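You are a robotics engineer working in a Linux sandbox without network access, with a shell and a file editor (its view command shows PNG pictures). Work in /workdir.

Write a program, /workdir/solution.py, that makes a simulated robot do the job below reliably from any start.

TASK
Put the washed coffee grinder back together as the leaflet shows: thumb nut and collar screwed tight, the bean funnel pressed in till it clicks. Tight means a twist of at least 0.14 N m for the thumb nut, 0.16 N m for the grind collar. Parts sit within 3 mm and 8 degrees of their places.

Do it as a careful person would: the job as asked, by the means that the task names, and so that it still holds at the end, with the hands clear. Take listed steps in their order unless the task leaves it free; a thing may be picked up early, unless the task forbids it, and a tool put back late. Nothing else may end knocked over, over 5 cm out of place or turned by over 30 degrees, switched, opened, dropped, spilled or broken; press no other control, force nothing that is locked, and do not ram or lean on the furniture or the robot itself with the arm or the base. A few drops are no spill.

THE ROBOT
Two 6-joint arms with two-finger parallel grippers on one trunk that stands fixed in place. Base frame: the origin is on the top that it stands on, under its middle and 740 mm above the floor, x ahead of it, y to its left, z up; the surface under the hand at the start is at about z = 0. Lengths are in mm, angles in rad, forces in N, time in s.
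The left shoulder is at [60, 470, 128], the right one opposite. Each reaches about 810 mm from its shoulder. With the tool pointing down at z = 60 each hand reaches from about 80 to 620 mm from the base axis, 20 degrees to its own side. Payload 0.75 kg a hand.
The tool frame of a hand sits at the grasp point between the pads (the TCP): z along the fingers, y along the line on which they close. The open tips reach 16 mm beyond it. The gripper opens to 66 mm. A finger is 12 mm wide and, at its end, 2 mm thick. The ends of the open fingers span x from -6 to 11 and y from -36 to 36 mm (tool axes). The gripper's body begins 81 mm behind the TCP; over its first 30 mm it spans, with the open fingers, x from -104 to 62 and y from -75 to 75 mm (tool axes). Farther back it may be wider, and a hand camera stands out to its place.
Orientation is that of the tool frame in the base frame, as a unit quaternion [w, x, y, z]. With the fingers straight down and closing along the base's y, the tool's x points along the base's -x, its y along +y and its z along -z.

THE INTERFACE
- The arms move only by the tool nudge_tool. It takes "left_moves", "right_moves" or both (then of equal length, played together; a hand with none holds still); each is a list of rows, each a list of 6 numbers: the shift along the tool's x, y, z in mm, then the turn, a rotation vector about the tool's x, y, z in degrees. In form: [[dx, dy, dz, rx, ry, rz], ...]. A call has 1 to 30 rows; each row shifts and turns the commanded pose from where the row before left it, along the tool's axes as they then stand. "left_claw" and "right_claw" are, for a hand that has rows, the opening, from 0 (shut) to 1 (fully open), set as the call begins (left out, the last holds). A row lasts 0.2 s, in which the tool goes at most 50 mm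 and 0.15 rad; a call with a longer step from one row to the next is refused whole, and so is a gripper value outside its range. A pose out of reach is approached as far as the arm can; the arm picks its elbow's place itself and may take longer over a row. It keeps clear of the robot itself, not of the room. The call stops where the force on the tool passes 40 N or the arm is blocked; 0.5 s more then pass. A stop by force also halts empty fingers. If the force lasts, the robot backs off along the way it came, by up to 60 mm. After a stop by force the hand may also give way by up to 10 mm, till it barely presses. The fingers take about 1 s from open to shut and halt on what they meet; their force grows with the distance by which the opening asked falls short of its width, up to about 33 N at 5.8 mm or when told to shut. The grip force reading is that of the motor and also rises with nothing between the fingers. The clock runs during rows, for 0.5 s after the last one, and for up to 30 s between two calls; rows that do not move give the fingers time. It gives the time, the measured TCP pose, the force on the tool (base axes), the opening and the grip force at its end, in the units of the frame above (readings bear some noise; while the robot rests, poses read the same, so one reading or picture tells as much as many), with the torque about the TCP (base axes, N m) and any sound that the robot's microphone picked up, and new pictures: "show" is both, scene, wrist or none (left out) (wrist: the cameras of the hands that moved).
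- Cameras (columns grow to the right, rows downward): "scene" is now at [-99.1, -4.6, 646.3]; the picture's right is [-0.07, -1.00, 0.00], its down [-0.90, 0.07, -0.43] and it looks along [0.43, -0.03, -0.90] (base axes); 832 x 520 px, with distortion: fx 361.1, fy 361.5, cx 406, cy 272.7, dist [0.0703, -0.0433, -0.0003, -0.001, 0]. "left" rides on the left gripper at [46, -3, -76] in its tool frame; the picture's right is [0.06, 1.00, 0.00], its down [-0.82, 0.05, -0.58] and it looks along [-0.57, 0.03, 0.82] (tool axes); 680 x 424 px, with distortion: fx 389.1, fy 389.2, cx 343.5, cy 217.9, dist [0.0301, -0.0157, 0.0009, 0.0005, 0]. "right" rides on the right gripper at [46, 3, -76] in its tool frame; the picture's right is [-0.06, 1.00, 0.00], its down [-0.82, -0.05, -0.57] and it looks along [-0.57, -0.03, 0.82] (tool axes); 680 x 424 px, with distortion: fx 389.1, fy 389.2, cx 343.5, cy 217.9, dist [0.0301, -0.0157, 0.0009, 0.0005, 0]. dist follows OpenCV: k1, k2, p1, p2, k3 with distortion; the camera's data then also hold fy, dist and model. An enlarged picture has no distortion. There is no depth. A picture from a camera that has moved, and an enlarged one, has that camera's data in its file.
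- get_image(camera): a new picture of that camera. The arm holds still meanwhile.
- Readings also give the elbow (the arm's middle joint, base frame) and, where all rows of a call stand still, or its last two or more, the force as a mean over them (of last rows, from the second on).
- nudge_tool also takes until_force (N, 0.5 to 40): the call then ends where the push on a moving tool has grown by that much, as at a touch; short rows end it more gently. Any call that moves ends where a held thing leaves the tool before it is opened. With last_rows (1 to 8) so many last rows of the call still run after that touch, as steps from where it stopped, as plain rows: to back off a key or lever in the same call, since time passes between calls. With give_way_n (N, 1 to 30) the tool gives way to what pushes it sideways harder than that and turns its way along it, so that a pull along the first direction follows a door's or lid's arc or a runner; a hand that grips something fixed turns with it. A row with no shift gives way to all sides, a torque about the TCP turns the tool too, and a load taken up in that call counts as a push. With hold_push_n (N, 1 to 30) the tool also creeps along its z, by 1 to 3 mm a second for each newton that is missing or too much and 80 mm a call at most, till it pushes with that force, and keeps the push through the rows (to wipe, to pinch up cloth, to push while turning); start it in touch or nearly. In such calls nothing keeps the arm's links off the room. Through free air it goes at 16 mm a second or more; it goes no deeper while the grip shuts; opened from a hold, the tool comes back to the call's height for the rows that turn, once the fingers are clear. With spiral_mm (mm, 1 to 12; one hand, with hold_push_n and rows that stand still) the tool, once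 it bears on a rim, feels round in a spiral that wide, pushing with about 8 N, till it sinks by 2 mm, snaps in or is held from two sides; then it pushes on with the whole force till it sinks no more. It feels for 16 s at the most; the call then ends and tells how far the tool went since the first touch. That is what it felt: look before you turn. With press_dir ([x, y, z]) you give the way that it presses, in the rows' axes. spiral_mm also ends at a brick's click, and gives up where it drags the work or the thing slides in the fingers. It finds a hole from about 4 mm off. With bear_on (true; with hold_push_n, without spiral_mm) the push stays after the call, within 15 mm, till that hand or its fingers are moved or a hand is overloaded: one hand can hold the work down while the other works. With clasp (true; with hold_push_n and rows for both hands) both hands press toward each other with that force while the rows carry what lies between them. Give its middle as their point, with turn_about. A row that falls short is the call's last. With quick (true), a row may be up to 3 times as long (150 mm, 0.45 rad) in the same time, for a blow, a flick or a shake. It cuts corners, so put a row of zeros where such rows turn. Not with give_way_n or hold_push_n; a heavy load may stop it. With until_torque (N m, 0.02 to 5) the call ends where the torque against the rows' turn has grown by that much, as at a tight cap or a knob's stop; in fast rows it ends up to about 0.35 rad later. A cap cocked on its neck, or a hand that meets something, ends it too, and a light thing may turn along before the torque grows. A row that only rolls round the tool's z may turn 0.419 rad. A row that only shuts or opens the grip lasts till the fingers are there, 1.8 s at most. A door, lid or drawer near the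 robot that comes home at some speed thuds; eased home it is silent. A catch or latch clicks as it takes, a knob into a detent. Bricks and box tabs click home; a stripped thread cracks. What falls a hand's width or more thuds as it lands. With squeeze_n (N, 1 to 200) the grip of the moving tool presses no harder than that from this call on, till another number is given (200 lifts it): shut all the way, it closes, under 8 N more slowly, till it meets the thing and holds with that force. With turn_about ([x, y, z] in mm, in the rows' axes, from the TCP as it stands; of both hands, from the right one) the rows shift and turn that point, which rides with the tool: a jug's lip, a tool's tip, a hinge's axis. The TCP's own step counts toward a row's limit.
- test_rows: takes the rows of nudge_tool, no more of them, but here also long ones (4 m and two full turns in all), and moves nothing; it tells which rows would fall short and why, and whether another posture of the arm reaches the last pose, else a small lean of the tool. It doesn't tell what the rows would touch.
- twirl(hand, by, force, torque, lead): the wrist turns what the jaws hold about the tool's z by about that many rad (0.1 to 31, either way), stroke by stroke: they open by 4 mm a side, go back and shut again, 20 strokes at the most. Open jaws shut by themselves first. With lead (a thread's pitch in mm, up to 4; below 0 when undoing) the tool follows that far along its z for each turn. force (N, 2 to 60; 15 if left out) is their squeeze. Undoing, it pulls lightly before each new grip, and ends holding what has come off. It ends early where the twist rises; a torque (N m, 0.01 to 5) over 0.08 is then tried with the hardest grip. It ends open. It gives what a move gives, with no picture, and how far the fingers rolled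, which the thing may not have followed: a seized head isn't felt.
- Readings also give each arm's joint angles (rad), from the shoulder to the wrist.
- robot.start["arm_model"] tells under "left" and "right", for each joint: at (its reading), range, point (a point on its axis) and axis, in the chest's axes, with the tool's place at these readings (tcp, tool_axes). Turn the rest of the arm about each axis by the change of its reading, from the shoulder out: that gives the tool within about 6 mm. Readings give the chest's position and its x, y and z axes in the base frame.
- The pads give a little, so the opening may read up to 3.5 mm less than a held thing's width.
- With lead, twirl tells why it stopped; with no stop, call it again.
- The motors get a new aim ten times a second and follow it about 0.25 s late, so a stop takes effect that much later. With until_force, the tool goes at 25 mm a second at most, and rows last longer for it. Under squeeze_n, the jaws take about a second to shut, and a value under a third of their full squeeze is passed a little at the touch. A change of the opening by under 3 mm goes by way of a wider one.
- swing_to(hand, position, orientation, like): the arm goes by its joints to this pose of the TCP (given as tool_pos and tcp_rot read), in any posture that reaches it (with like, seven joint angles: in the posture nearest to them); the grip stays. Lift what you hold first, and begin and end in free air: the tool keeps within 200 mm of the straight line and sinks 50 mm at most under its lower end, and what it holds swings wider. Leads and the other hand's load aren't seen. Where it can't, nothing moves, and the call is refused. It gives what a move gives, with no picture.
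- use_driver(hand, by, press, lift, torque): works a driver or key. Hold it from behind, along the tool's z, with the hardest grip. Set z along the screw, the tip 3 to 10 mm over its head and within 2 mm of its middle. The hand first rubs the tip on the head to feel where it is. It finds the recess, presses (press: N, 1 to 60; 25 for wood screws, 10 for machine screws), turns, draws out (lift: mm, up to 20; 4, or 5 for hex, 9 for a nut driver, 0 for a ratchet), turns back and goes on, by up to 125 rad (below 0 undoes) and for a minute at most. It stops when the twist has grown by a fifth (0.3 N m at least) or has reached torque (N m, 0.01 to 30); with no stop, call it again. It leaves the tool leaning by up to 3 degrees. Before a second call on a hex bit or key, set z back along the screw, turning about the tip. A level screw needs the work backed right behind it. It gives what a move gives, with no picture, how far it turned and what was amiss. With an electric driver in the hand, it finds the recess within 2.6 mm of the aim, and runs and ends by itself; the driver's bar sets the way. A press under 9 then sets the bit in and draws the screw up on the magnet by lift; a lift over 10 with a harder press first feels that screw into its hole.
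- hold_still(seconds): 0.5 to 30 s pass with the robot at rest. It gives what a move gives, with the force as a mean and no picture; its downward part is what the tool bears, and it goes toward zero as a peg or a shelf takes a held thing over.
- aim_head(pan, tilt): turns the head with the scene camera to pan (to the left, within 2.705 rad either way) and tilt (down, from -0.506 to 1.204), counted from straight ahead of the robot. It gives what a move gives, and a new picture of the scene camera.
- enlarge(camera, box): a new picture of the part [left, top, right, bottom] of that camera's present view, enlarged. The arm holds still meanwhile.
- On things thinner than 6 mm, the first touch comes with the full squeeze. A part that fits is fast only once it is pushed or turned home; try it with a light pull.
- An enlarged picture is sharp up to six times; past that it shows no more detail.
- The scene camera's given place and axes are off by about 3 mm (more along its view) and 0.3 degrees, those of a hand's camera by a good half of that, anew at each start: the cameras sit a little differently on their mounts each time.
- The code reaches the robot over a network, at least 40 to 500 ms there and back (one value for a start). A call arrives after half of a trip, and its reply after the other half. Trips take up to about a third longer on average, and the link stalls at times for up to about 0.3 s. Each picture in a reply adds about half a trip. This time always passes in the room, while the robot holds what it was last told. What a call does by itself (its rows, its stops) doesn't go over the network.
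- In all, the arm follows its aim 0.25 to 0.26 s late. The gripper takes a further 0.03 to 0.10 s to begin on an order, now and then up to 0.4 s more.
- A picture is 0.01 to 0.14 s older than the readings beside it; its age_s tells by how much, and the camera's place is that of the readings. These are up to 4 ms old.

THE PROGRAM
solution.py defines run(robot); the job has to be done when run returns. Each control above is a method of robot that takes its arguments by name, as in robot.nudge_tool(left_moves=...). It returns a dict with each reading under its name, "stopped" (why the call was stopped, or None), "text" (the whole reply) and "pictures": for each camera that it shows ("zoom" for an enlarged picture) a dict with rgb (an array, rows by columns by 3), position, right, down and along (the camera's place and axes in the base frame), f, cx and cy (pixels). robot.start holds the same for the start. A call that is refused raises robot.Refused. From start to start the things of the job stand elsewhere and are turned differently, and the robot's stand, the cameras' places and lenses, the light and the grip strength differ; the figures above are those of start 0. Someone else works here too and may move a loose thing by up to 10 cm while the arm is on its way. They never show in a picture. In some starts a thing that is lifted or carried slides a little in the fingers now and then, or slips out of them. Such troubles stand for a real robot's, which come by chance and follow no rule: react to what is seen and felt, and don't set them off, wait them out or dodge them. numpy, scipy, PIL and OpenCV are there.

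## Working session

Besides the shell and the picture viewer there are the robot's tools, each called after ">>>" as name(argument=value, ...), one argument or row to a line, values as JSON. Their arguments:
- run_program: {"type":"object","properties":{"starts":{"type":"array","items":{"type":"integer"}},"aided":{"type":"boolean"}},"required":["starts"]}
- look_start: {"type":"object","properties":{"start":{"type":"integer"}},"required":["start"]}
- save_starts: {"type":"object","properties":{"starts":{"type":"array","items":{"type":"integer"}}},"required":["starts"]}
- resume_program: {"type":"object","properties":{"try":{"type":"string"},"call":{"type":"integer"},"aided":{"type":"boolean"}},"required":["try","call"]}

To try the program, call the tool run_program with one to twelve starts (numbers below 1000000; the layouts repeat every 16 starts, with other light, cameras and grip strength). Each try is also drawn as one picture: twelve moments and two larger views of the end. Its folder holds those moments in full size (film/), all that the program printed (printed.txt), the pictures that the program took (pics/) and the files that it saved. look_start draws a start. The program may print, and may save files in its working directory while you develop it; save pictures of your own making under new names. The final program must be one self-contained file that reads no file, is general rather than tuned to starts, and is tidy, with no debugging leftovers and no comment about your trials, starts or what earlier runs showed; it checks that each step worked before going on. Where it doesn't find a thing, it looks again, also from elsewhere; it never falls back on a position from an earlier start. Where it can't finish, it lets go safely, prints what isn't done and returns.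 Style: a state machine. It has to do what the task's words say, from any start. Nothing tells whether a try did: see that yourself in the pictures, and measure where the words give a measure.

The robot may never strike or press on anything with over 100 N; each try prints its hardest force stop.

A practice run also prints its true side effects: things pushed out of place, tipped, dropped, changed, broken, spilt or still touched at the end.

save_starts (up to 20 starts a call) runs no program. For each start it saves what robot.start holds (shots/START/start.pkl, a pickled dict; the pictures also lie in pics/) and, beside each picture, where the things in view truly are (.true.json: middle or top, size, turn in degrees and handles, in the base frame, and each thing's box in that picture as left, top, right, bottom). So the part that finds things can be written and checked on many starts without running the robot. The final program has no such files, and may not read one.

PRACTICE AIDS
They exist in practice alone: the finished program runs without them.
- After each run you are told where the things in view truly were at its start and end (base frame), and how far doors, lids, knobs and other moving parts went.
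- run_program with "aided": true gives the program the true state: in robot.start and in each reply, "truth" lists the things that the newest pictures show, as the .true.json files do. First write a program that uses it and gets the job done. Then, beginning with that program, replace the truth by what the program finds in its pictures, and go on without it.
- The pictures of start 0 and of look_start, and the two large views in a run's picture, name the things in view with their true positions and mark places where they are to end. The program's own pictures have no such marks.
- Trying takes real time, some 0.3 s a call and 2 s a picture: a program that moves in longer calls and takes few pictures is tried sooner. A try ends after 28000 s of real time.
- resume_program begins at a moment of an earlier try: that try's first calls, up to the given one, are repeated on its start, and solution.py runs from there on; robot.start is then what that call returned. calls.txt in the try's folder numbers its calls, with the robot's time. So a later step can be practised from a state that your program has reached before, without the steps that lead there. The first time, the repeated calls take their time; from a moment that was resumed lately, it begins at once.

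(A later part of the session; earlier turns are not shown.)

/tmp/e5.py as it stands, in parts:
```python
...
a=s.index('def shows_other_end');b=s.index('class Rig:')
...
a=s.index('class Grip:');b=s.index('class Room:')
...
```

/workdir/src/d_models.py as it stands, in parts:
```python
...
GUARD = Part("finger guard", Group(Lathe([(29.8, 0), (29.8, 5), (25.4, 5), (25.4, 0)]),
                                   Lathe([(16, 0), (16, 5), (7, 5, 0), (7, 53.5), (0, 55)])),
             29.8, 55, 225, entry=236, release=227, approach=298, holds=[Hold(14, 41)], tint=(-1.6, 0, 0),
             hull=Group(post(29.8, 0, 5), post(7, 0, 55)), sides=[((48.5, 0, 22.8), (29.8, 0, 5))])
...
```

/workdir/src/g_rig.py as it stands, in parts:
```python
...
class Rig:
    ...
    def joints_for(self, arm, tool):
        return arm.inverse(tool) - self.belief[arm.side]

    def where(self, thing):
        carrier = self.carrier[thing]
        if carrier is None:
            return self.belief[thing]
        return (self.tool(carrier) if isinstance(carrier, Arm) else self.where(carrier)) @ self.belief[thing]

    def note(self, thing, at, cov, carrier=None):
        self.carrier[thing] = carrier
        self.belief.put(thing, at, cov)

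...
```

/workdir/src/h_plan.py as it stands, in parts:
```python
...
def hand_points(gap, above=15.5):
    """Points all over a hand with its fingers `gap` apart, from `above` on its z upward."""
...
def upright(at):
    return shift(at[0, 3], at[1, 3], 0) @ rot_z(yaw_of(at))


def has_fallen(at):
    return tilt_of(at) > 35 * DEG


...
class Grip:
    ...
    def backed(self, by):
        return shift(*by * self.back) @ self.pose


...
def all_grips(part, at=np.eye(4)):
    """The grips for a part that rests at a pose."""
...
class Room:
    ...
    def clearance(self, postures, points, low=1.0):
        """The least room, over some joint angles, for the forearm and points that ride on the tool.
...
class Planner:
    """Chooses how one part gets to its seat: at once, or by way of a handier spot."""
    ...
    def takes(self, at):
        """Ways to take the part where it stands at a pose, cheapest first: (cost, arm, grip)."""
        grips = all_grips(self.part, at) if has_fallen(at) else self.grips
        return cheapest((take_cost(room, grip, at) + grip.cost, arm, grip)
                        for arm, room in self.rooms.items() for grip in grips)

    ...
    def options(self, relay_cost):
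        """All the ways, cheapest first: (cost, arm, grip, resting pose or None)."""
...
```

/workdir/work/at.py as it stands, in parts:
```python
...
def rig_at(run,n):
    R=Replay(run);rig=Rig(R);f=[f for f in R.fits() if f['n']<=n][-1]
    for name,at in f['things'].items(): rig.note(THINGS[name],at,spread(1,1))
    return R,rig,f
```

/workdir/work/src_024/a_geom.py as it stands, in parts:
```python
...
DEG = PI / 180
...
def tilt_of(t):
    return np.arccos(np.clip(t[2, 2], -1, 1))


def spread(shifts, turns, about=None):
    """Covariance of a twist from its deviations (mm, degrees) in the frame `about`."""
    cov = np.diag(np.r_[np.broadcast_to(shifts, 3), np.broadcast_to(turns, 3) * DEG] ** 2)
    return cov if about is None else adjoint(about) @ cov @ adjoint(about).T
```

```bash
cd /workdir && cat src/g_rig.py src/i_find.py
```

```text
# ---------------------------------------------------------------- moving and looking

STILL = [0.0] * 6
HAND_BOXES = [((-32, 32), (-75, 75), (-104, -80)), ((-106, -58), (-23, 23), (-140, -90)),
              ((-62, 25), (-28, 28), (-215, -100)), ((34, 62), (-12, 12), (-102, -72))]


class Trouble(Exception):
    """A step did not go as planned."""


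def rod(a, b, radius):
    """A square bar from a to b."""
    side = unit(np.cross(b - a, (0.01, 0.02, 1)))
    up = unit(np.cross(side, b - a))
    corners = np.array([side + up, side - up, -side - up, up - side]) * radius
    return Block(a + corners, b + corners, drawn=False)


def colours_along(view, at, radius, z, angles):
    """Log colours of what a view shows of an arc about the axis of a pose."""
    points = apply(at, np.c_[radius * np.cos(angles), radius * np.sin(angles), 0 * angles + z])
    columns, rows = np.round(view.project(points[view.sees(points)])).astype(int).T
    return np.log(view.rgb[rows, columns] + 6.0)


def underside_mark(view, part, at):
    """Above 0 if a view shows the ring burr's red face or the collar's scale where a pose has it; below 0 if not."""
    eye = apply(inv(at), view.pose[:3, 3])
    if part is RING:
        redness = colours_along(view, at, 18.6, 0, TURNS) @ (1, -2, 1)
        return np.percentile(redness, 35) - 0.46 if unit(eye)[2] < -0.3 and len(redness) > 8 else 0.0
    shades = colours_along(view, at, part.radius, 6, np.arctan2(eye[1], eye[0]) + np.arange(-45, 45) * DEG).mean(1)
    in_sight = norm(eye[:2]) - part.radius > 0.2 * norm(eye) and len(shades) > 40
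    return np.percentile(shades[3:-3] - np.maximum(shades[:-6], shades[6:]), 90) - 0.23 if in_sight else 0.0


class Rig:
    """The robot, and the belief about where its hands and the things truly are."""

    def __init__(self, robot):
        self.robot, self.reply = robot, robot.start
        self.arms = [Arm(side, robot.start) for side in ("left", "right")]
        self.belief = Belief()
        self.carrier = {}
        self.latched = False
        self.lenses = {arm: View(robot.start["pictures"][arm.side]) for arm in self.arms}
        self.overview = View(robot.start["pictures"]["scene"])
        self.belief.put("scene", np.eye(4), spread([2.5, 2.5, 4], 0.35))
        for arm in self.arms:
            place = arm.jacobian(np.array([1, 0.2, 1.2, 0, 1.6, 0]))[:3] / 7
            self.belief.put(arm.side, np.zeros(6), inv(np.diag(OFFSET_SPREAD ** -2) + place.T @ place))
            mount = inv(arm.forward(arm.joints)) @ self.lenses[arm].pose
            self.belief.put((arm.side, "camera"), mount, spread(2.0, 0.22))

    def call(self, control, **arguments):
        reply = getattr(self.robot, control)(**arguments)
        if "left_tool_pos" in reply:
            self.reply = reply
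            for sound in re.findall("snap|click|pop", str(reply.get("heard"))):
                self.latched = sound != "pop"
            for arm in self.arms:
                before = arm.joints
                arm.read(reply)
                self.belief.loosen(arm.side, np.diag(OFFSET_DRIFT ** 2) * norm(arm.joints - before))
        return reply

    # Poses in the room, as believed.

    def tool(self, arm, q=None):
        return arm.forward((arm.joints if q is None else q) + self.belief[arm.side])

    def joints_for(self, arm, tool):
        return arm.inverse(tool) - self.belief[arm.side]

    def where(self, thing):
        carrier = self.carrier[thing]
        if carrier is None:
            return self.belief[thing]
        return (self.tool(carrier) if isinstance(carrier, Arm) else self.where(carrier)) @ self.belief[thing]

    def note(self, thing, at, cov, carrier=None):
        self.carrier[thing] = carrier
        self.belief.put(thing, at, cov)

    def forget(self, thing):
        self.carrier.pop(thing, None)

    def hand_over(self, thing, carrier, cov):
        """From now on a thing moves with an arm, with another thing, or (None) not at all."""
        def measure():
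            if carrier is None:
                return self.where(thing)
            return inv(self.tool(carrier) if isinstance(carrier, Arm) else self.where(carrier)) @ self.where(thing)

        self.belief.derive(thing, measure, cov)
        self.carrier[thing] = carrier

    def other(self, arm):
        return self.arms[arm is self.arms[0]]

    def held(self, arm):
        return next((thing for thing, carrier in self.carrier.items() if carrier is arm), None)

    # Moving.

    def nudge(self, arm, rows, **options):
        """Plays rows on one arm; False if the robot stopped or fell short of them."""
        reply = self.call("nudge_tool", **{arm.side + "_moves": rows}, **options)
        if not (reply["stopped"] or any("out of reach" in key for key in reply)):
            return True
        arm.halt()
        if "left the tool" in str(reply["stopped"]):
            self.forget(self.held(arm))
            raise Trouble("a part slipped out of the fingers")
        return False

    def drive(self, arm, path, pace=45, free=True):
        """Plays a path of joint angles, through free air or in touch with something."""
        start = arm.joints
        rows = arm.rows(arm.lead(path), pace) + [STILL]
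        if not all(self.nudge(arm, rows[k:k + 30]) for k in range(0, len(rows), 30)):
            raise Trouble("the arm was stopped")
        if free:
            arm.learn_sag(np.abs(arm.joints - start)[:5].max())

    def straight(self, arm, goal, start=None):
        """Joint angles along the straight line of the tool to a pose."""
        start = self.tool(arm) if start is None else start
        step = to_twist(inv(start) @ goal)
        count = int(max(norm(step[:3]) / 12, norm(step[3:]) / 0.1)) + 1
        shares = np.r_[min(0.5, 1.5 / (norm(step[:3]) + 1e-6)), np.arange(1, count + 1) / count]
        return [self.joints_for(arm, start @ from_twist(step * share)) for share in shares]

    def slide(self, arm, goal, pace=12, free=True):
        self.drive(arm, self.straight(arm, goal), pace, free)

    def bear(self, arm, depth=0.0):
        """Aims so many mm under the tool, with no push against the joints' friction that a jolt could set free."""
        arm.slid = arm.holding(self.joints_for(arm, raised(self.tool(arm), -depth)))
        if not self.nudge(arm, arm.rows([arm.slid], 4) + [STILL]):
            raise Trouble("the arm was stopped")

    def settle(self, arm, goal, point, level, height, tries=5, pace=12):
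        """Moves until a point of the tool is where the pose `goal` has it."""
        for _ in range(tries):
            miss = apply(self.tool(arm), point) - apply(goal, point)
            turn = norm(to_twist(inv(goal) @ self.tool(arm))[3:])
            if norm(miss[:2]) < level and abs(miss[2]) < height and turn < 0.8 * DEG:
                break
            self.slide(arm, goal, pace)

    def roll(self, arm, by, **options):
        """Turns only the last joint, clockwise; False if the robot stopped early."""
        count = int(abs(by) / 0.4) + 1
        ran = self.nudge(arm, [[0, 0, 0, 0, 0, by / count / DEG]] * count + [STILL] * 2, **options)
        if ran:
            arm.aim = arm.aim + (0, 0, 0, 0, 0, arm.sign * by)
            arm.slid = np.r_[arm.slid[:5], arm.holding(arm.joints)[5]]
        return ran

    def twist(self, arm):
        """The twist with which the hand turns something clockwise."""
        return -arm.forward(arm.joints)[:3, 2] @ self.reply[arm.side + "_moment"]

    def set_gap(self, arm, gap, squeeze=200):
        claw = {arm.side + "_claw": float(np.clip(gap / FULL_GAP, 0, 1))}
        if not self.nudge(arm, [STILL], squeeze_n=squeeze, **claw):
            raise Trouble("the fingers were stopped")

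    # Looking.

    def hand_view(self, arm):
        self.nudge(arm, [STILL], show="wrist")
        view, q = View(self.reply["pictures"][arm.side]), arm.joints
        view.camera = lambda: self.tool(arm, q) @ self.belief[arm.side, "camera"]
        view.cover = lambda: Group((finger_cover(arm.gap), self.tool(arm, q)))
        self.belief.loosen(arm.side, np.eye(6) * 3e-4 ** 2)
        return view

    def scene_view(self, picture):
        view = View(picture)
        given = view.pose
        view.camera = lambda: given @ self.belief["scene"]
        view.cover = lambda: Group(*[self.arm_cover(arm) for arm in self.arms], POLE)
        return view

    def aim_head(self, pan, tilt):
        self.overview = self.scene_view(self.call("aim_head", pan=pan, tilt=tilt)["pictures"]["scene"])
        return self.overview

    def enlarge(self, middle, width):
        size = np.array([self.overview.width, self.overview.height])
        half = size * width / size[0] / 2
        middle = np.clip(middle, half, size - half)
        window = np.round(np.r_[middle - half, middle + half]).astype(int).tolist()
        return self.call("enlarge", camera="scene", box=window)["pictures"]["zoom"]

    def close_view(self, point):
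        """An enlarged picture of the scene around a point."""
        return self.scene_view(self.enlarge(self.overview.project(point), self.overview.width / 3.2))

    def wide_view(self, points, zoom=2.5):
        """One sharp picture of the scene around many points, put together from enlarged ones."""
        over = self.overview
        pixels = over.project(points).clip(0, (over.width, over.height))
        low, span = pixels.min(0), np.ptp(pixels, axis=0)
        width = 1.06 * max(span[0] / 3, span[1] / 2 * over.width / over.height)
        tiles = [self.enlarge(low + span * (u, v), width) for u in (1 / 6, 1 / 2, 5 / 6) for v in (1 / 4, 3 / 4)]
        focal, (cx, cy) = zoom * over.focal[0], zoom * (over.centre - low)
        canvas = np.empty((*(zoom * span[::-1]).astype(int), 3), np.uint8)
        canvas[:] = np.median(tiles[3]["rgb"], (0, 1))
        for tile in tiles:
            scale = focal / tile["f"]
            warp = np.array([[scale, 0, cx - scale * tile["cx"]], [0, scale, cy - scale * tile["cy"]]])
            cv2.warpAffine(np.ascontiguousarray(tile["rgb"]), warp, canvas.shape[1::-1], canvas,
                           borderMode=cv2.BORDER_TRANSPARENT)
        return self.scene_view({**tiles[0], "rgb": canvas, "f": focal, "cx": cx, "cy": cy})

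    def arm_cover(self, arm):
        elbow, tool = arm.links(arm.joints + self.belief[arm.side])
        hand = Group(finger_cover(arm.gap), *[box(*b, drawn=False) for b in HAND_BOXES])
        return Group((hand, tool), rod(arm.shoulder, elbow, 45),
                     rod(elbow, apply(tool, (0, 0, -HAND_LENGTH)), 40),
                     (Group(post(105, 0, 25), post(70, 0, 130)), shift(*arm.shoulder[:2], 0)))

    def prepare(self, view, without=()):
        """Puts a view where it is believed to be, with all that may hide things in it."""
        view.pose = view.camera()
        view.blockers = [view.cover()] + [Group((thing.shape, self.where(thing)))
                                          for thing in self.carrier if thing not in without]

    def fit(self, view, shape, place, slack=0.0, turns=(0,)):
        """Fits a shape near the pose that `place` gives."""
        def measure():
            return inv(view.camera()) @ place()

        cov = self.belief.scatter(measure) + spread(0.15, 0.1) + slack
        fit = search(view, shape, place(), cov, turns=turns)
        fit.learn = lambda: self.belief.learn(measure, inv(view.pose) @ fit.pose, cov, fit.cov)
        return fit

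    def match(self, view, shape, place, least):
        """Fits a shape, and learns from it if it is there."""
        fit = self.fit(view, shape, place)
        if fit.holds(least):
            fit.learn()
        return fit.holds(least)

    def locate(self, view, thing, least=None):
        self.prepare(view, [thing])
        return self.match(view, thing.shape, lambda: self.where(thing), least or thing.clarity)

    def follow(self, view, thing, play, least=None):
        """Like locate, for a thing that may have moved by as much as the covariance `play`."""
        self.prepare(view, [thing])
        least = least or thing.clarity
        near, far = (self.fit(view, thing.shape, lambda: self.where(thing), slack) for slack in (0.0, play))
        if far.holds(least) and far.support > near.support + 0.05 and far.found() > near.found():
            self.belief.loosen(thing, play)
            near = far
        if near.holds(least):
            near.learn()
        return near.holds(least)

    def is_gone(self, view, thing):
        """Whether a view should show a thing well, and does not."""
        self.prepare(view, [thing])
        fit = self.fit(view, thing.shape, lambda: self.where(thing))
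        return fit.count >= 40 and not fit.holds(0.24)

    def read_turn(self, view, part):
        """Learns how a round part with a key is turned; False if the view does not tell."""
        self.prepare(view, [part])
        turn, margin = likeliest_turn(view, part.shape, self.where(part), part.period)
        if margin > 3 and abs(turn) > 4 * DEG:
            self.belief.derive(part, lambda: self.belief[part] @ rot_z(turn), spread(0.3, [0, 0, 3]))
            self.locate(view, part, 0.25)
        return margin > 3

    def read_ends(self, view, part):
        """Turns a part end for end, as it lies or stands, if the view shows it better that way."""
        def support(change):
            if part in (RING, COLLAR):
                return underside_mark(view, part, self.where(part) @ change)
            return self.fit(view, part.shape, lambda: self.where(part) @ change, spread(2, 2)).support

        self.prepare(view, [part])
        at, swap = self.where(part), part.flip
        if has_fallen(at) and not is_upside_down(at):
            swap = inv(at) @ about(apply(at, (0, 0, part.height / 2)), (0, 0, PI)) @ at
        if support(swap) > support(np.eye(4)) + 0.03:
            self.belief.derive(part, lambda: self.belief[part] @ swap, spread(1, 1))
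            self.locate(view, part)

    def check_camera(self, arm, view):
        """Learns from the empty fingers how the camera sits on the hand."""
        view.pose, view.blockers = view.camera(), []
        return self.match(view, make_fingers(arm.gap), lambda: self.tool(arm), 0.45)


# ---------------------------------------------------------------- finding things

TABLE = grid_points((-20, 680), (-600, 600), (0, 60), 100)
GROUND = grid_points((0, 660), (-580, 580), (10, 10), 9.9)
CELL = 50.0


def standing(sideways, turn=0.0, at=np.eye(4)):
    """Covariance of the pose `at` of something that rests on a level surface."""
    return spread([sideways, sideways, 0.1], [0.05, 0.05, turn + 0.01], pose(at[:3, :3].T))


def has_heading(part, at):
    """Whether a part's outline changes as it is turned on the table."""
    return part is CHUTE or has_fallen(at)


def likeliest(view, shape, guesses, cov, count, apart):
    """Fits of a standing shape from the best few starts near some guesses, best first."""
    starts = []
    for _, at in sorted((found for guess in guesses for found in proposals(view, shape, guess, cov)),
                        key=lambda found: -found[0]):
        if all(norm(to_twist(inv(at) @ other) * [1, 1, 1, 50, 50, 50]) > apart for other in starts):
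            starts.append(at)
        if len(starts) == count:
            break
    fits = [refine(view, shape, refine(view, shape, at, cov).pose, cov) for at in starts]
    return sorted(fits, key=lambda fit: -fit.merit())


def outline(view, thing, at):
    """The convex outline of a thing in a picture."""
    edges = thing.shape.edges(apply(inv(at), view.pose[:3, 3]), 6.0)
    return cv2.convexHull(view.project(apply(at, edges[:, :3])).clip(-500, 3000).astype(np.int32))


def tint(view, part, at):
    """Shade, redness and yellowness of a part against the table around it."""
    hull = outline(view, part, at)
    left, top, width, height = cv2.boundingRect(hull)
    corner = np.maximum((left - width // 2, top - height // 2), 0)
    patch = view.rgb[corner[1]:max(0, top + 3 * height // 2), corner[0]:max(0, left + 3 * width // 2)] + 4.0
    mask = np.zeros(patch.shape[:2], np.uint8)
    if mask.size:
        cv2.fillConvexPoly(mask, (hull - corner).astype(np.int32), 1)
    if mask.all() or not mask.any():
        return np.full(3, 9.0)
    ratio = np.log(patch[mask == 1] / np.percentile(patch[mask == 0], 75, axis=0))
    return np.r_[np.percentile(ratio.mean(1), 35), np.percentile(-np.diff(ratio), 70, axis=0)]


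def likeness(view, part, fit):
    """How well a fit's edges and colour suit a part."""
    off = np.abs(tint(view, part, fit.pose) - part.tint) - (0.4, 0.15, 0.3)
    return fit.merit() - 0.5 * norm(off.clip(0))


def find_body(rig, view):
    """Looks for the grinder around the largest green patch."""
    rig.prepare(view, list(rig.carrier))
    colour = cv2.blur(view.rgb, (5, 5)) + 6.0
    colour = np.log(colour / np.median(colour, (0, 1)))
    green = (colour[..., 1] - colour[..., 0] > 0.35) & (colour[..., 1] - colour[..., 2] > -0.1)
    count, _, stats, middles = cv2.connectedComponentsWithStats(green.astype(np.uint8))
    if count < 2:
        return False
    column = view.on_level(middles[1:][[stats[1:, cv2.CC_STAT_AREA].argmax()]], 110)[0]
    guesses = [shift(*column[:2], 0) @ rot_z(turn) @ shift(-30, 0, 0) for turn in TURNS]
    for fit in likeliest(view, BODY.shape, guesses, standing(15, 4), 5, 10)[:1]:
        if fit.holds(0.35):
            rig.note(BODY, upright(fit.pose), standing(8, 3))
            return rig.locate(view, BODY, 0.35)
    return False


def find_leaflet(rig, view):
    """Looks for the leaflet, which stands behind the parts and faces the robot."""
    rig.prepare(view, [LEAFLET])
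    view.blockers = view.blockers[1:]
    guesses = [shift(*spot) @ rot_z(turn) for spot in grid_points((420, 740), (-480, 480), (0, 0), 80)
               for turn in np.arange(-2, 3) * 12 * DEG]
    for fit in likeliest(view, LEAFLET.shape, guesses, standing(16, 3), 8, 15)[:1]:
        if fit.holds(0.45):
            rig.note(LEAFLET, upright(fit.pose), standing(6, 2))
    return LEAFLET in rig.carrier


def find_on_seat(rig, view, part):
    """Looks whether a part has fallen into its place, or onto the guide above it."""
    rig.note(part, part.seat_at((part.seat[2, 3] + part.entry) / 2), spread([2, 2, 8], [4, 4, 0]), BODY)
    if not (rig.locate(view, part, 0.5) and rig.where(part)[2, 3] > part.seat[2, 3] - 4):
        rig.forget(part)


def free_ground(rig):
    """Points just above the table where no known thing stands."""
    return GROUND[Room(rig, rig.arms[0]).distances(GROUND) > 8]


def unexplained(rig, view):
    """Free ground at which a view shows more than the bare table."""
    edges = view.slopes(3).max(0)
    for thing in rig.carrier:
        rig.prepare(view, [thing])
        for pixel in view.project(apply(rig.where(thing), visible_edges(view, thing.shape, rig.where(thing))[:, :3])):
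            cv2.circle(edges, pixel.astype(int).tolist(), 14 if thing is LEAFLET else 9, 0, -1)
    rig.prepare(view)
    ground = free_ground(rig)
    ground = ground[view.sees(ground)]
    columns, rows = view.project(ground).astype(int).T
    return ground[cv2.blur(edges, (25, 25))[rows, columns] > 0.3]


def is_vacant(rig, view, part, at):
    """Whether a part could stand somewhere and be seen there, given the known things."""
    rig.prepare(view)
    points = apply(at, part_points(part) * (0.7, 0.7, 1))
    middle = tuple(view.project(points.mean(0)))
    behind = any(cv2.pointPolygonTest(outline(view, thing, rig.where(thing)), middle, False) > 0
                 for thing in rig.carrier if thing in PARTS and view.inside(view.project(rig.where(thing)[:3, 3])))
    return not behind and view.sees(points).mean() > 0.4 and Room(rig, rig.arms[0]).distances(points).min() > 0


def candidates(rig, view, kinds):
    """Poses at which some (part, way of resting) might be on the unexplained ground: (merit, part, pose)."""
    cells, counts = np.unique(np.round(unexplained(rig, view)[:, :2] / CELL), axis=0, return_counts=True)
    view.blockers = []
    for part, rest in kinds:
        turns, cov = (TURNS, standing(11, 6, rest)) if has_heading(part, rest) else ([0], standing(11))
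        guesses = [shift(*cell * CELL, 0) @ rot_z(turn) @ rest for cell in cells[counts > 1] for turn in turns]
        for fit in likeliest(view, part.shape, guesses, cov, 6, 12):
            yield likeness(view, part, fit), part, upright(fit.pose @ inv(rest)) @ rest


def find_parts(rig, view, parts, fallen=None):
    """Looks for parts anywhere in a view, and notes those that it shows clearly.

    They are taken to stand upright, all but the one that may have fallen.
    """
    plain = [(part, np.eye(4)) for part in parts if part not in (CHUTE, fallen)]
    others = [(part, rest) for part in parts if part in (CHUTE, fallen)
              for rest in part.rests[:None if part is fallen else 1]]
    for kinds in filter(None, (plain, others)):
        for merit, part, at in sorted(candidates(rig, view, kinds), key=lambda found: -found[0]):
            if merit > 0.45 and part not in rig.carrier and is_vacant(rig, view, part, at):
                rig.note(part, at, standing(8, 4 if part.period or has_heading(part, at) else 0, at))
                if not rig.locate(view, part):
                    rig.forget(part)


def places_to_search(rig, view):
    """Ground where a missing part may be, as (x, y, z, weight): unexplained in a view, or hidden."""
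    odd = unexplained(rig, view)
    rig.prepare(view, [LEAFLET])
    ground = free_ground(rig)
    hidden = ground[~view.sees(ground)]
    places = np.vstack([np.c_[odd, np.full(len(odd), 3.0)], np.c_[hidden, np.ones(len(hidden))]])
    places[:, 3] *= np.exp(-norm(places[:, :3] - rig.where(BODY)[:3, 3], axis=1) / 200)
    return places
```

```bash
cd /workdir && cat src/d_models.py; cat work/t44.py; cat work/at.py; cat work/dev.py
```

```text
# ---------------------------------------------------------------- the grinder and its parts
# The grinder's frame lies on the table under its middle, x toward its back.  A part's
# frame lies in the middle of its underside.

SHAFT_X, CUP_X, FRONT_X = 35.1, -63.2, -15.0
COLUMN_TOP, HOLDER_TOP, NOTCH_FLOOR, STUD_TOP = 155.0, 177.0, 168.0, 198.0


def around(shape, count):
    return [(shape, rot_z(2 * PI * k / count)) for k in range(count)]


def holder_rim(radius, z):
    """One half of the sixteen-sided rim of the burr holder, from notch to notch."""
    corner, last = radius / np.cos(PI / 16), 3 * PI / 8
    end = np.array([5.7, (radius - 5.7 * np.cos(last)) / np.sin(last), z])
    corners = [(corner * np.cos(a), corner * np.sin(a), z) for a in (np.arange(6) - 2.5) * PI / 8]
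    return [end * (1, -1, 1), *corners, end]


def make_holder():
    outer = holder_rim(24.55, HOLDER_TOP)
    notches = [[p, (p[0], p[1], NOTCH_FLOOR)] for p in (outer[0], outer[-1])]
    rim = Lines(outer, holder_rim(23.25, HOLDER_TOP), holder_rim(22.45, 175.95), *notches)
    wall = box((22.5, 24.5), (-4.7, 4.7), (NOTCH_FLOOR, 176.2), drawn=False)
    well = Lathe([(22.5, COLUMN_TOP), (22.5, NOTCH_FLOOR), (24.5, NOTCH_FLOOR), (24.5, COLUMN_TOP)])
    shaft = Lines(*[[(x, y, COLUMN_TOP), (x, y, 183)] for x, y, _ in square(3.93, 0)[:4]])
    return Group(*around(rim, 2), *[w for k, w in enumerate(around(wall, 16)) if k % 8 != 4],
                 Cover(well), shaft, box((-4, 4), (-4, 4), (COLUMN_TOP, 185), drawn=False),
                 Lathe([(2.95, 186, 0), (2.95, 196.3, 0), (1.95, STUD_TOP), (0, STUD_TOP)]))


def make_body():
    rails = [box((-23.4, FRONT_X), (-22.5, 22.5), (95.7, 99.3))]
    for side in (-1, 1):
        rails += [box((-23.4, -20.8), (13.55 * side, 22.5 * side), (99.3, 129.6)),
                  box((-20.8, FRONT_X), (19.1 * side, 22.5 * side), (99.3, 129.6))]
    outlet = [(-15.3, y, 128.7 + 9.15 * z / 8.15) for y, z, _ in square(8.15, 0)]
    label = [(47.5 + 36 * x, -60.4, 59.7 + 19.8 * z) for x, z, _ in square(1, 0)]
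    cup_ring = Lathe([(31.95, 14, 0), (31.95, 25.3), (36.2, 25.3), (36.2, 14, 0)], outline=False)
    return Group(box((-115, 115), (-70, 70), (1, 14), 3),
                 box((FRONT_X, 110.15), (-60.1, 60.1), (15, COLUMN_TOP), 8.67),
                 (cup_ring, shift(CUP_X, 0, 0)), (make_holder(), shift(SHAFT_X, 0, 0)),
                 Lines(outlet, label), *rails)


def make_wheel():
    spoke = Lines(*[[(10, y, 9), (18.5, y, 9)] for y in (-0.9, 0.9)])
    return Group(Lathe([(21.05, 0), (21.05, 9), (19.4, 9), (19.4, 0, 0)]),
                 Lathe([(9, 0, 0), (9, 9), (0, 9)], outline=False), Lines(square(4.27, 9)),
                 *around(spoke, 8))


def make_chute():
    def slab(outline):
        return Block(*[[(x, y, z) for y, z in outline] for x in (-11.9, 11.9)], 1.7)

    return Group(box((-18, 18), (23.5, 27), (0, 44)),
                 slab([(23.5, 15.8), (23.5, 40.4), (-13, 35), (-27, 25.9), (-27, 13), (-7.4, 13)]),
                 slab([(-27, 0), (-7.4, 0), (-7.4, 15), (-27, 15)]))


def make_fingers(gap):
    """The edges of the fingers that the hand's camera sees."""
    paths = []
    for side in (-1, 1):
        low, high, outer, low_root, high_root, outer_root = [
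            (x, side * (gap / 2 + y), z) for x, y, z in (
                (-1.3, -0.1, 15.5), (8.6, -0.1, 15.5), (8.6, 1.5, 15.5),
                (-15.3, 3.6, -25), (16.2, 4.3, -25), (16.7, 19.2, -25))]
        paths += [[low_root, low, high, outer, outer_root], [high, high_root]]
    return Lines(*paths)


def finger_cover(gap):
    """What the fingers hide, with a rim to spare."""
    def finger(side):
        y = gap / 2
        return Block([(x, side * (y + d), 16.5) for x, d in ((-2, -0.8), (9.6, -0.8), (9.6, 2), (-2, 2))],
                     [(x, side * (y + d), -62) for x, d in ((-30, 6), (25, 6), (25, 38), (-30, 38))],
                     drawn=False)

    return Group(finger(-1), finger(1))


class Thing:
    """Something on the table: the shape that cameras see, and a hull to keep clear of.

    clarity: the share of its edges that a picture has to show.
    """

    def __init__(self, name, shape, hull, radius, height, clarity=0.4):
        self.name, self.shape, self.hull = name, shape, hull
        self.radius, self.height, self.clarity = radius, height, clarity


BODY = Thing("grinder body", make_body(), Group(
    box((-115, 115), (-70, 70), (0, 14)), box((FRONT_X, 110), (-60, 60), (0, COLUMN_TOP)),
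    box((-23.4, FRONT_X), (-22.5, 22.5), (95, 130)), (post(36.2, 0, 25.3), shift(CUP_X, 0, 0)),
    (Group(post(24.6, 0, HOLDER_TOP), post(4, 0, STUD_TOP)), shift(SHAFT_X, 0, 0))), 135, STUD_TOP)
SHEET = [(-85, -207, 0), (-85, 207, 0), (56, 207, 266), (56, -207, 266)]
LEAFLET = Thing("leaflet", Block(SHEET, np.add(SHEET, (1, 0, -0.5))), Block(
    *[[(-96, y, 0), (43, y, 266), (96, y, 0)] for y in (-210, 210)]), 232, 266)


FULL_GAP = 66.0
TURNS = np.arange(24) * PI / 12
LEANS = np.array([-40, -30, -20, -10, 0, 8, 16, 24, 32, 40, 48, 54]) * DEG
STEEP_LEANS = np.array([60, 68, 76, 90, 105, 120]) * DEG
SKEWS = [(a * DEG, b * DEG) for a in (0, -10, 10, -18, 18) for b in (0, -10, 10)]


class Hold:
    """Where the fingers take a part.

    width: of the part between them.  tips: the fingertips' height on it.  spot: their middle,
    ahead of and beside its axis.  turns, leans, skews: how the hand may stand to it.
    seats: whether the part can be put in while held so.
    """

    def __init__(self, width, tips, spot=(0, 0), turns=TURNS, leans=LEANS, skews=SKEWS[:1], seats=True):
        self.width, self.tips, self.spot, self.seats = width, tips, spot, seats
        self.turns, self.leans, self.skews = turns, leans, skews


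def underhold(width, tips, turns=TURNS):
    return Hold(width, tips, turns=turns, leans=np.array([-44, -38, -20, 0, 20, 38, 44, 50]) * DEG, seats=False)


def wall_holds(width, tips, radius):
    return [Hold(width, tips, (0, side * radius)) for side in (1, -1)]


class Thread:
    """pitch: mm a turn.  tight: the twist asked for, in N m.  squeeze, tips: the hold for turning."""

    def __init__(self, pitch, tight, squeeze, tips):
        self.pitch, self.tight, self.squeeze, self.tips = pitch, tight, squeeze, tips


class Part(Thing):
    """A part's looks and place, and how it is held and put there.

    approach, entry, release: heights of its underside where it is brought, where it meets its
    guide and where it is let go.  standoff: how far in front of its place it is brought.
    period: the turn after which a keyed part fits again.  spare: room for each open finger.
    tint: its shade, redness and yellowness against the table.
    leeway: how far above or below its seat it may seem to be when it is in place.
    sides: how it may lie if it has fallen over, each as a direction that then points down
    and a point that then touches the table.  underhold: how it is taken when it is upside down.
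    """

    def __init__(self, name, shape, radius, height, seat, entry, release, holds, tint, approach=None,
                 standoff=0.0, period=None, thread=None, spare=9.0, squeeze=200, hull=None, sides=(),
                 underhold=None, clarity=0.4, leeway=3.0):
        super().__init__(name, shape, hull or post(radius, 0, height), radius, height, clarity)
        self.seat = shift(SHAFT_X, 0, seat) if np.isscalar(seat) else seat
        self.entry, self.release, self.approach = entry, release, approach or entry + 20
        self.holds, self.period, self.spare, self.tint = holds, period, spare, tint
        self.thread, self.squeeze, self.standoff, self.leeway = thread, squeeze, standoff, leeway
        self.points = shape.edges(np.array([300, 200, -300.0]), 6.0)[:, :3]
        self.underhold, self.flip = underhold, shift(0, 0, height) @ rot_x(PI)
        self.rests = [np.eye(4)] + [self.lying(unit(np.array(down)), touch) for down, touch in sides]
        self.rests += [self.flip] if underhold and period != 2 * PI else []

    def lying(self, down, touch):
        middle = np.array([0, 0, self.height / 2])
        turn = unit(np.cross(down, (0, 0, -1))) * np.arccos(-down[2])
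        return from_twist(np.r_[0, 0, down @ (touch - middle), turn]) @ shift(*-middle)

    def seat_at(self, height, turn=0.0):
        return shift(0, 0, height - self.seat[2, 3]) @ self.seat @ rot_z(turn)


CUP = Part("dosing cup", Lathe([(0, 0), (26.5, 0), (28.3, 0.8, 0), (29, 2.6, 0), (29, 62), (27.9, 62),
                                (27.9, 3), (0, 3)]),
           29, 62, shift(CUP_X, 0, 16), entry=25.3, release=16, approach=40, holds=[Hold(58, 40)],
           tint=(-0.65, 0, 0), sides=[((1, 0, 0), (29, 0, 0))], underhold=underhold(58, 27))
CHUTE = Part("grounds chute", make_chute(), 32, 44, shift(-43, 0, 99.3) @ rot_z(-PI / 2),
             entry=129.6, release=99.3, approach=165, standoff=-9, period=2 * PI, tint=(-1.45, 0, 0),
             holds=[Hold(23.8, 18, turns=[PI / 2], leans=LEANS[3:], skews=SKEWS),
                    Hold(23.8, 18, turns=[-PI / 2], leans=LEANS[:6], skews=SKEWS),
                    Hold(36, 24, (25.2, 0), [PI / 2], LEANS[:3], SKEWS, seats=False),
                    Hold(36, 24, (-25.2, 0), [-PI / 2], LEANS[6:], SKEWS, seats=False),
                    Hold(54, 8, turns=[0, PI], seats=False)],
             hull=Group(box((-18, 18), (23.5, 27), (0, 44)), box((-12, 12), (-27, 24), (0, 40))),
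             sides=[((0, 1, 0), (0, 27, 0)), ((8, -1, 0), (18, 23.5, 0)), ((-8, -1, 0), (-18, 23.5, 0)),
                    ((0, -1, 0), (0, -27, 0)), ((0, -1, 4), (0, 23.5, 44))],
             underhold=underhold(23.8, 12, [PI / 2, -PI / 2]))
WHEEL = Part("sweeper wheel", make_wheel(), 21, 9, 155, entry=STUD_TOP, release=177,
             holds=[Hold(42.1, 2)], period=PI / 2, tint=(-0.3, 0, 0), leeway=6)
CONE = Part("cone burr", Group(Lathe([(14.4, 0), (14.1, 8.9, 0), (10, 22), (0, 22)]),
                               Lines(square(4.33, 22))),
            14.4, 22, 164, entry=STUD_TOP, release=173, holds=[Hold(28.6, 3.5)], period=PI / 2,
            tint=(-0.45, 0, 0), clarity=0.3, leeway=6,
            sides=[((13, 0, 4), (14.1, 0, 8.9)), ((30, 0, 1), (14.4, 0, 0))], underhold=underhold(28.6, 9))
NUT = Part("thumb nut", Lathe([(12.6, 0), (12.9, 12, 0), (12.5, 14), (3.25, 14), (3.25, 0), (12.6, 0)]),
           12.8, 14, 186, entry=STUD_TOP, release=192, holds=[Hold(25, 2.5)],
           thread=Thread(1.0, 0.14, 30, 5.5), tint=(-0.85, 0.25, 0.95), leeway=5,
           sides=[((1, 0, 0), (12.8, 0, 0))])
RING = Part("ring burr", Group(Lathe([(21.9, 0), (21.9, 23), (16.5, 23), (16.4, 0), (21.9, 0)]),
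                               *around(box((21, 24.85), (-4.45, 4.45), (0.5, 7.9)), 2)),
            24.9, 23, shift(SHAFT_X, 0, NOTCH_FLOOR) @ rot_z(PI / 2), entry=HOLDER_TOP, release=169,
            approach=215, holds=[Hold(43.8, 13)], period=PI, tint=(-0.8, 0.6, 0),
            sides=[((0, 1, 0), (0, 21.9, 0))], underhold=underhold(43.8, 4))
COLLAR = Part("grind collar", Lathe([(29.4, 0), (29.4, 54), (26.7, 54), (26.7, 34.6, 0), (17.9, 34.6),
                                     (17.9, 24.5), (26.7, 24.5, 0), (26.7, 0), (29.4, 0)]),
              29.4, 54, 161, entry=HOLDER_TOP, release=170, approach=215, holds=[Hold(58.8, 24)],
              thread=Thread(3.0, 0.16, 20, 32), tint=(-1.7, 0, 0), sides=[((1, 0, 0), (29.4, 0, 0))],
              underhold=underhold(58.8, 22))
SEAL = Part("silicone seal", Lathe([(25.1, 0), (25.1, 9), (17.9, 9), (17.9, 0), (25.1, 0)]), 25.1, 9,
            195.8, entry=215, release=213, holds=wall_holds(7.2, 3.5, 21.5), squeeze=8, spare=7,
            tint=(-0.7, 0.6, 0.9))
FUNNEL = Part("bean funnel",
              Group(Lathe([(25, 0), (25, 16, 0), (34, 16), (34, 28), (55.2, 52), (55.2, 80)], False),
                    Lathe([(52.6, 80), (52.6, 52, 0), (31, 28, 0), (31, 20), (21, 20), (21, 0)],
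                          False, False)),
              55.2, 80, 205, entry=215, release=205, holds=wall_holds(2.6, 60, 53.9), tint=(-0.7, 0, 0),
              hull=Group(post(25, 0, 16), post(34, 16, 28), post(34, 28, 52, 55.2),
                         *around(box((48, 55.2), (-23, 23), (52, 80)), 8)),
              sides=[((52, 0, -30.2), (25, 0, 0))], underhold=underhold(50, 66))
GUARD = Part("finger guard", Group(Lathe([(29.8, 0), (29.8, 5), (25.4, 5), (25.4, 0)]),
                                   Lathe([(16, 0), (16, 5), (7, 5, 0), (7, 53.5), (0, 55)])),
             29.8, 55, 225, entry=236, release=227, approach=298, holds=[Hold(14, 41)], tint=(-1.6, 0, 0),
             hull=Group(post(29.8, 0, 5), post(7, 0, 55)), sides=[((48.5, 0, 22.8), (29.8, 0, 5))])
LID = Part("funnel lid", Lathe([(49, 0), (52, 7.5, 0), (57, 7.5), (56.85, 11.4), (10.7, 11.4, 0),
                                (10.7, 30.5), (0, 31)]),
           57, 31, 277, entry=285, release=281.5, holds=[Hold(21, 15, leans=LEANS[:-2])], tint=(-1.7, 0, 0),
           hull=Group(post(57, 0, 11.6), post(10.7, 0, 31)))
PARTS = [CUP, CHUTE, WHEEL, CONE, NUT, RING, COLLAR, SEAL, FUNNEL, GUARD, LID]


from at import *
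import time
for run,n,p in(('025_start98',287,CHUTE),('025_start100',924,GUARD),('025_start107',99,CUP)):
    R,rig,f=rig_at(run,n)
    for step in range(3):
        t=time.time();at=rig.where(p);o=Planner(rig,p).options(1.2)
        if not o: print(run,'NONE');break
        c,arm,g,rest=o[0];print(run,p.name,arm.side,'tilt%d lean%d/%.1f'%(tilt_of(at)/DEG,round(g.lean/DEG),c),'room %.1f'%Room(rig,arm,[p]).clearance([rig.joints_for(arm,at@g.pose)],hand_points(g.opening),25),None if rest is None else (rest[:3,3].round(),round(tilt_of(rest)/DEG)),'%.0fs'%(time.time()-t))
        if rest is None: break
        rig.note(p,rest if has_fallen(rest) else upright(rest),spread(1,1))
from rep import *
def rig_at(run,n):
    R=Replay(run);rig=Rig(R);f=[f for f in R.fits() if f['n']<=n][-1]
    for name,at in f['things'].items(): rig.note(THINGS[name],at,spread(1,1))
    return R,rig,f


# ================= DEV HARNESS =================
import pickle, traceback, time
np.set_printoptions(precision=1,suppress=True,linewidth=200)
def tw(T):
    v=to_twist(T);return np.r_[v[:3],v[3:]/DEG]
def truth_pose(t):
    return shift(t['centre'][0],t['centre'][1],t['foot_top_z'][0])@rot_z((t['yaw']+90*(t['name'] in('leaflet','grinder body')))*DEG)
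class Spy:
    def __init__(s,robot):
        s.robot=robot;s.start=robot.start;s.Refused=robot.Refused;s.log=[];s.truth={};s.n=0;s.t=0;s.seen=[];s.keep('start',{},s.start)
    def keep(s,name,k,r):
        if r.get('pictures'): s.seen=[t['name'] for t in r.get('truth',[])]
        for t in r.get('truth',[]): s.truth[t['name']]=t
        s.t=r.get('time',s.t)
        e={a:b for a,b in r.items() if a not in('pictures','text')}
        e['pictures']={c:{a:(b if a!='rgb' else int(np.asarray(b).sum())) for a,b in p.items()} for c,p in r.get('pictures',{}).items()}
        s.log.append((name,k,e))
        odd={a:b for a,b in r.items() if not a.startswith(('left_','right_','chest','head')) and 'allow a turn' not in a and 'it has an f' not in a and a not in('taken','stops so far') and a not in('pictures','text','time','truth','arm_model') and (a!='stopped' or b)}
        if odd and s.n and name=='nudge_tool': say('   !!',{a:b for a,b in odd.items() if not a.startswith('stopped in')})
    def __getattr__(s,name):
        def f(**k):
            s.n+=1
            try: r=getattr(s.robot,name)(**k)
            except s.Refused as e: s.log.append((name,k,str(e)));say('REFUSED',e);raise
            s.keep(name,k,r);return r
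        return f
SPY=JOB=None
TRACE=open('trace.txt','w')
def say(*a): print('#%d %.0fs'%(SPY.n,SPY.t),*a,file=TRACE,flush=True)
_fit=Rig.fit
def fit_(s,view,shape,place,slack=0.,**k):
    guess=place();cov=s.belief.scatter(lambda:inv(view.camera())@place())+spread(.15,.1)+slack
    fit=_fit(s,view,shape,place,slack,**k)
    name=next((t.name for t in s.carrier if t.shape is shape),'fingers')
    d=tw(inv(guess)@fit.pose)
    if not(name=='fingers' and fit.support>.6): say('   fit',name,'wide' if np.any(slack) else '','%.2f n%d s%.0f'%(fit.support,fit.count,fit.surprise),d)
    SPY.log.append(('fit',dict(n=SPY.n,name=name,sum=int(view.rgb.sum()),cam=view.pose,guess=guess,cov=cov,wide=bool(np.any(slack)),pose=fit.pose,support=fit.support,
        things={t.name:s.where(t) for t in s.carrier},held=[t.name for t,c in s.carrier.items() if isinstance(c,Arm)],tools={a.side:(s.tool(a),a.gap) for a in s.arms},truth=dict(SPY.truth),seen=SPY.seen),None))
    return fit
Rig.fit=fit_
def traced(cls,name,after):
    f=getattr(cls,name)
    @functools.wraps(f)
    def g(s,*a,**k):
        r=f(s,*a,**k);after(s,r,*a,**k);return r
    setattr(cls,name,g)
def wrench(s,arm): return 'F',s.reply[arm.side+'_ft_force'],'M',s.reply[arm.side+'_moment'],'gap',arm.gap
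traced(Rig,'set_gap',lambda s,r,arm,gap,*a,**k:say('   gap',round(gap,1),'->',arm.gap,s.reply[arm.side+'_gripper_force'],'z %.1f'%s.tool(arm)[2,3]))
traced(Rig,'roll',lambda s,r,arm,*a,**k:say('   roll %.2f'%arm.joints[5],r,'tilt %.1f'%(180-tilt_of(s.tool(arm))/DEG),'z %.1f'%s.tool(arm)[2,3],'screwed %.2f'%JOB.screwed,'twist %.2f'%s.twist(arm),'gap',arm.gap))
traced(Rig,'read_turn',lambda s,r,*a,**k:r or say('   turn unclear'))
def tell(j,part):
    t=SPY.truth.get(part.name);b=SPY.truth.get('grinder body')
    if t and b and part.name in SPY.seen: say('   TRUTH',part.name,np.array(t['centre'][:2])-apply(truth_pose(b),part.seat[:3,3])[:2],t['foot_top_z'],'yaw',t['yaw'],'tilt',t['tilt'],'| body',b['centre'],b['yaw'],b['tilt'])
traced(Job,'plan',lambda j,r:say('=====',j.part.name,j.arm.side,'at',j.rig.where(j.part)[:3,3],'tilt',round(tilt_of(j.rig.where(j.part))/DEG),'lean',round(j.grip.lean/DEG),'skew',j.grip.skew/DEG,'rest',None if j.rest is None else j.rest[:2,3]))
traced(Job,'sight',lambda j,r:(say('   sighted',j.on_grinder()[:3,3]-j.part.seat[:3,3]*(1,1,0),'doubt %.2f'%j.doubt()),tell(j,j.part)))
traced(Job,'align',lambda j,r:say('   aligned',j.on_grinder()[:3,3]-j.part.seat[:3,3]*(1,1,0)))
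traced(Job,'survey',lambda j,r:say('   missing',[p.name for p in j.missing()],LEAFLET in j.rig.carrier))
def state(name):
    f=getattr(Job,name)
    @functools.wraps(f)
    def g(j):
        say('--',name);part=j.todo[0] if j.todo else None
        try: r=f(j)
        except Trouble as e:
            say('TROUBLE',name,e)
            if part: tell(j,part)
            raise
        if name in('check','reach_thread','inspect') and part in j.rig.carrier:
            at=inv(j.rig.where(BODY))@j.rig.where(part)
            say('   seated',part.name,at[:3,3]-part.seat[:3,3],'tilt %.1f'%(tilt_of(at)/DEG));tell(j,part)
        return r
    setattr(Job,name,g)
for n in 'survey calibrate seek choose tick_off approach hover take set_down carry align insert click_in blocked let_go reach_thread regrip slacken catch_thread screw wind_back tighten inspect check press_seal recover put_back review finish'.split():
    if hasattr(Job,n): state(n)
def run(robot):
    global SPY,JOB
    if len(robot.start.get('pictures',{}))<3 or 'arm_model' not in robot.start:
        print([k for k in robot.start],list(robot.start.get('pictures',{})))
        robot.start['pictures']={c:robot.get_image(camera=c)['pictures'][c] for c in('scene','left','right')}
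        robot.start.setdefault('arm_model',{s:{'point':[0,[60,y,0]]} for s,y in(('left',470),('right',-470))})
    SPY=Spy(robot);JOB=Job(SPY)
    try:
        if 'SETUP' in globals(): SETUP(JOB)
        JOB.run()
    except Exception: print(traceback.format_exc()[-1500:]);say(traceback.format_exc())
    print('time',SPY.t,'calls',SPY.n)
    if type(robot).__name__!='Replay': pickle.dump(SPY.log,open('log.pkl','wb'))

_drive=Rig.drive
def drive(s,arm,path,pace=45,free=True,**o):
    q0,sag=arm.joints,arm.sag
    _drive(s,arm,path,pace,free,**o);r=True
    SPY.log.append(('drive',dict(side=arm.side,q0=q0,goal=path[-1] if len(path) else q0,aim=arm.aim,sag=sag,q=arm.joints,free=free,ok=r,held=getattr(s.held(arm),'name',None)),None))
    if not free and s.held(arm): say('   push',len(path),JOB.on_grinder()[:3,3]-JOB.part.seat[:3,3]*(1,1,0),*wrench(s,arm))
    return r
Rig.drive=drive
traced(Rig,'bear',lambda s,r,arm,depth=0:say('   bear',depth,'z %.1f'%s.tool(arm)[2,3],*wrench(s,arm)))
```

```bash
cd /workdir/work && cat > t45.py <<'E'
from at import *
import time
R,rig,f=rig_at('025_start100',924);p=GUARD
for step in range(3):
    at=rig.where(p);pl=Planner(rig,p)
    print('at',at[:3,3].round(),'axis',at[:3,2].round(2))
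    tk=pl.takes(at)
    print(len(tk),[(a.side,round(g.lean/DEG),round(c,1)) for c,a,g in tk[:14]])
    # all grips
    import collections
    d=collections.defaultdict(list)
    for arm,room in pl.rooms.items():
        for g in all_grips(p,at):
            q=[rig.joints_for(arm,t) for t in (at@g.pose,at@g.backed(g.rise))]
            ok=all(map(in_range,q))
            d[arm.side,round(g.lean/DEG)].append((room.clearance(q,hand_points(g.opening),25) if ok else -999))
    print({k:round(max(v)) for k,v in d.items()})
    o=pl.options(1.2)
    print([(round(c,1),a.side,round(g.lean/DEG),None if r is None else round(tilt_of(r)/DEG)) for c,a,g,r in o[:8]])
    c,arm,g,rest=o[0]
    if rest is None: break
    rig.note(p,rest if has_fallen(rest) else upright(rest),spread(1,1))
E
python t45.py
```

```text
at [ 146. -192.   29.] axis [-0.03  0.9  -0.43]
7 [('right', 120, np.float64(8.3)), ('right', 120, np.float64(8.5)), ('right', -120, np.float64(9.1)), ('right', -105, np.float64(10.4)), ('right', 105, np.float64(12.0)), ('right', 105, np.float64(12.0)), ('right', -120, np.float64(15.1))]
{('left', -40): -999, ('left', -30): -999, ('left', -20): -999, ('left', -10): -999, ('left', 0): -999, ('left', 8): -999, ('left', 16): -999, ('left', 24): -999, ('left', 32): -999, ('left', 40): -999, ('left', 48): -999, ('left', 54): -999, ('left', 60): -999, ('left', 68): -245, ('left', 76): -17, ('left', 90): -18, ('left', 105): -999, ('left', 120): -999, ('left', -60): -129, ('left', -68): -44, ('left', -76): -13, ('left', -90): -4, ('left', -105): -999, ('left', -120): -999, ('right', -40): -999, ('right', -30): -999, ('right', -20): -999, ('right', -10): -999, ('right', 0): -999, ('right', 8): -999, ('right', 16): -999, ('right', 24): -999, ('right', 32): -999, ('right', 40): -999,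 ('right', 48): -999, ('right', 54): -999, ('right', 60): -586, ('right', 68): -69, ('right', 76): -17, ('right', 90): -8, ('right', 105): 6, ('right', 120): 18, ('right', -60): -497, ('right', -68): -44, ('right', -76): -38, ('right', -90): -4, ('right', -105): 10, ('right', -120): 15}
[(np.float64(7.2), 'right', 120, 115), (np.float64(8.1), 'right', 120, 115)]
at [ 164. -220.   29.] axis [-0.52  0.74 -0.43]
12 [('right', 120, np.float64(8.0)), ('right', 120, np.float64(8.2)), ('right', -120, np.float64(8.2)), ('right', -120, np.float64(8.3)), ('right', -105, np.float64(8.4)), ('right', 105, np.float64(8.5)), ('right', 105, np.float64(8.7)), ('right', -105, np.float64(9.0)), ('right', -90, np.float64(11.4)), ('left', -90, np.float64(12.0)), ('right', 90, np.float64(14.2)), ('left', 90, np.float64(14.9))]
{('left', -40): -999, ('left', -30): -999, ('left', -20): -999, ('left', -10): -999, ('left', 0): -999, ('left', 8): -999, ('left', 16): -999, ('left', 24): -999, ('left', 32): -999, ('left', 40): -999, ('left', 48): -999, ('left', 54): -999, ('left', 60): -590, ('left', 68): -73, ('left', 76): -3, ('left', 90): 3, ('left', 105): -999, ('left', 120): -999, ('left', -60): -16, ('left', -68): -7, ('left', -76): 0, ('left', -90): 7, ('left', -105): -999, ('left', -120): -999, ('right', -40): -663, ('right', -30): -999, ('right', -20): -999, ('right', -10): -999, ('right', 0): -999, ('right', 8): -999, ('right', 16): -999, ('right', 24): -999, ('right', 32): -999, ('right', 40): -999, ('right', 48): -999, ('right', 54): -967, ('right', 60): -590, ('right', 68): -73, ('right', 76): -3, ('right', 90): 3, ('right', 105): 15, ('right', 120): 29, ('right', -60): -16, ('right', -68): -7, ('right', -76): 0, ('right', -90): 7, ('right', -105): 19, ('right', -120): 28}
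[(np.float64(7.0), 'right', 120, 115), (np.float64(8.0), 'right', 120, 115)]
at [ 164. -220.   29.] axis [-0.52  0.74 -0.43]
12 [('right', 120, np.float64(8.0)), ('right', 120, np.float64(8.2)), ('right', -120, np.float64(8.2)), ('right', -120, np.float64(8.3)), ('right', -105, np.float64(8.4)), ('right', 105, np.float64(8.5)), ('right', 105, np.float64(8.7)), ('right', -105, np.float64(9.0)), ('right', -90, np.float64(11.4)), ('left', -90, np.float64(12.0)), ('right', 90, np.float64(14.2)), ('left', 90, np.float64(14.9))]
{('left', -40): -999, ('left', -30): -999, ('left', -20): -999, ('left', -10): -999, ('left', 0): -999, ('left', 8): -999, ('left', 16): -999, ('left', 24): -999, ('left', 32): -999, ('left', 40): -999, ('left', 48): -999, ('left', 54): -999, ('left', 60): -590, ('left', 68): -73, ('left', 76): -3, ('left', 90): 3, ('left', 105): -999, ('left', 120): -999, ('left', -60): -16, ('left', -68): -7, ('left', -76): 0, ('left', -90): 7, ('left', -105): -999, ('left', -120): -999, ('right', -40): -663, ('right', -30): -999, ('right', -20): -999, ('right', -10): -999, ('right', 0): -999, ('right', 8): -999, ('right', 16): -999, ('right', 24): -999, ('right', 32): -999, ('right', 40): -999, ('right', 48): -999, ('right', 54): -967, ('right', 60): -590, ('right', 68): -73, ('right', 76): -3, ('right', 90): 3, ('right', 105): 15, ('right', 120): 29, ('right', -60): -16, ('right', -68): -7, ('right', -76): 0, ('right', -90): 7, ('right', -105): 19, ('right', -120): 28}
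[(np.float64(7.0), 'right', 120, 115), (np.float64(8.0), 'right', 120, 115)]
```

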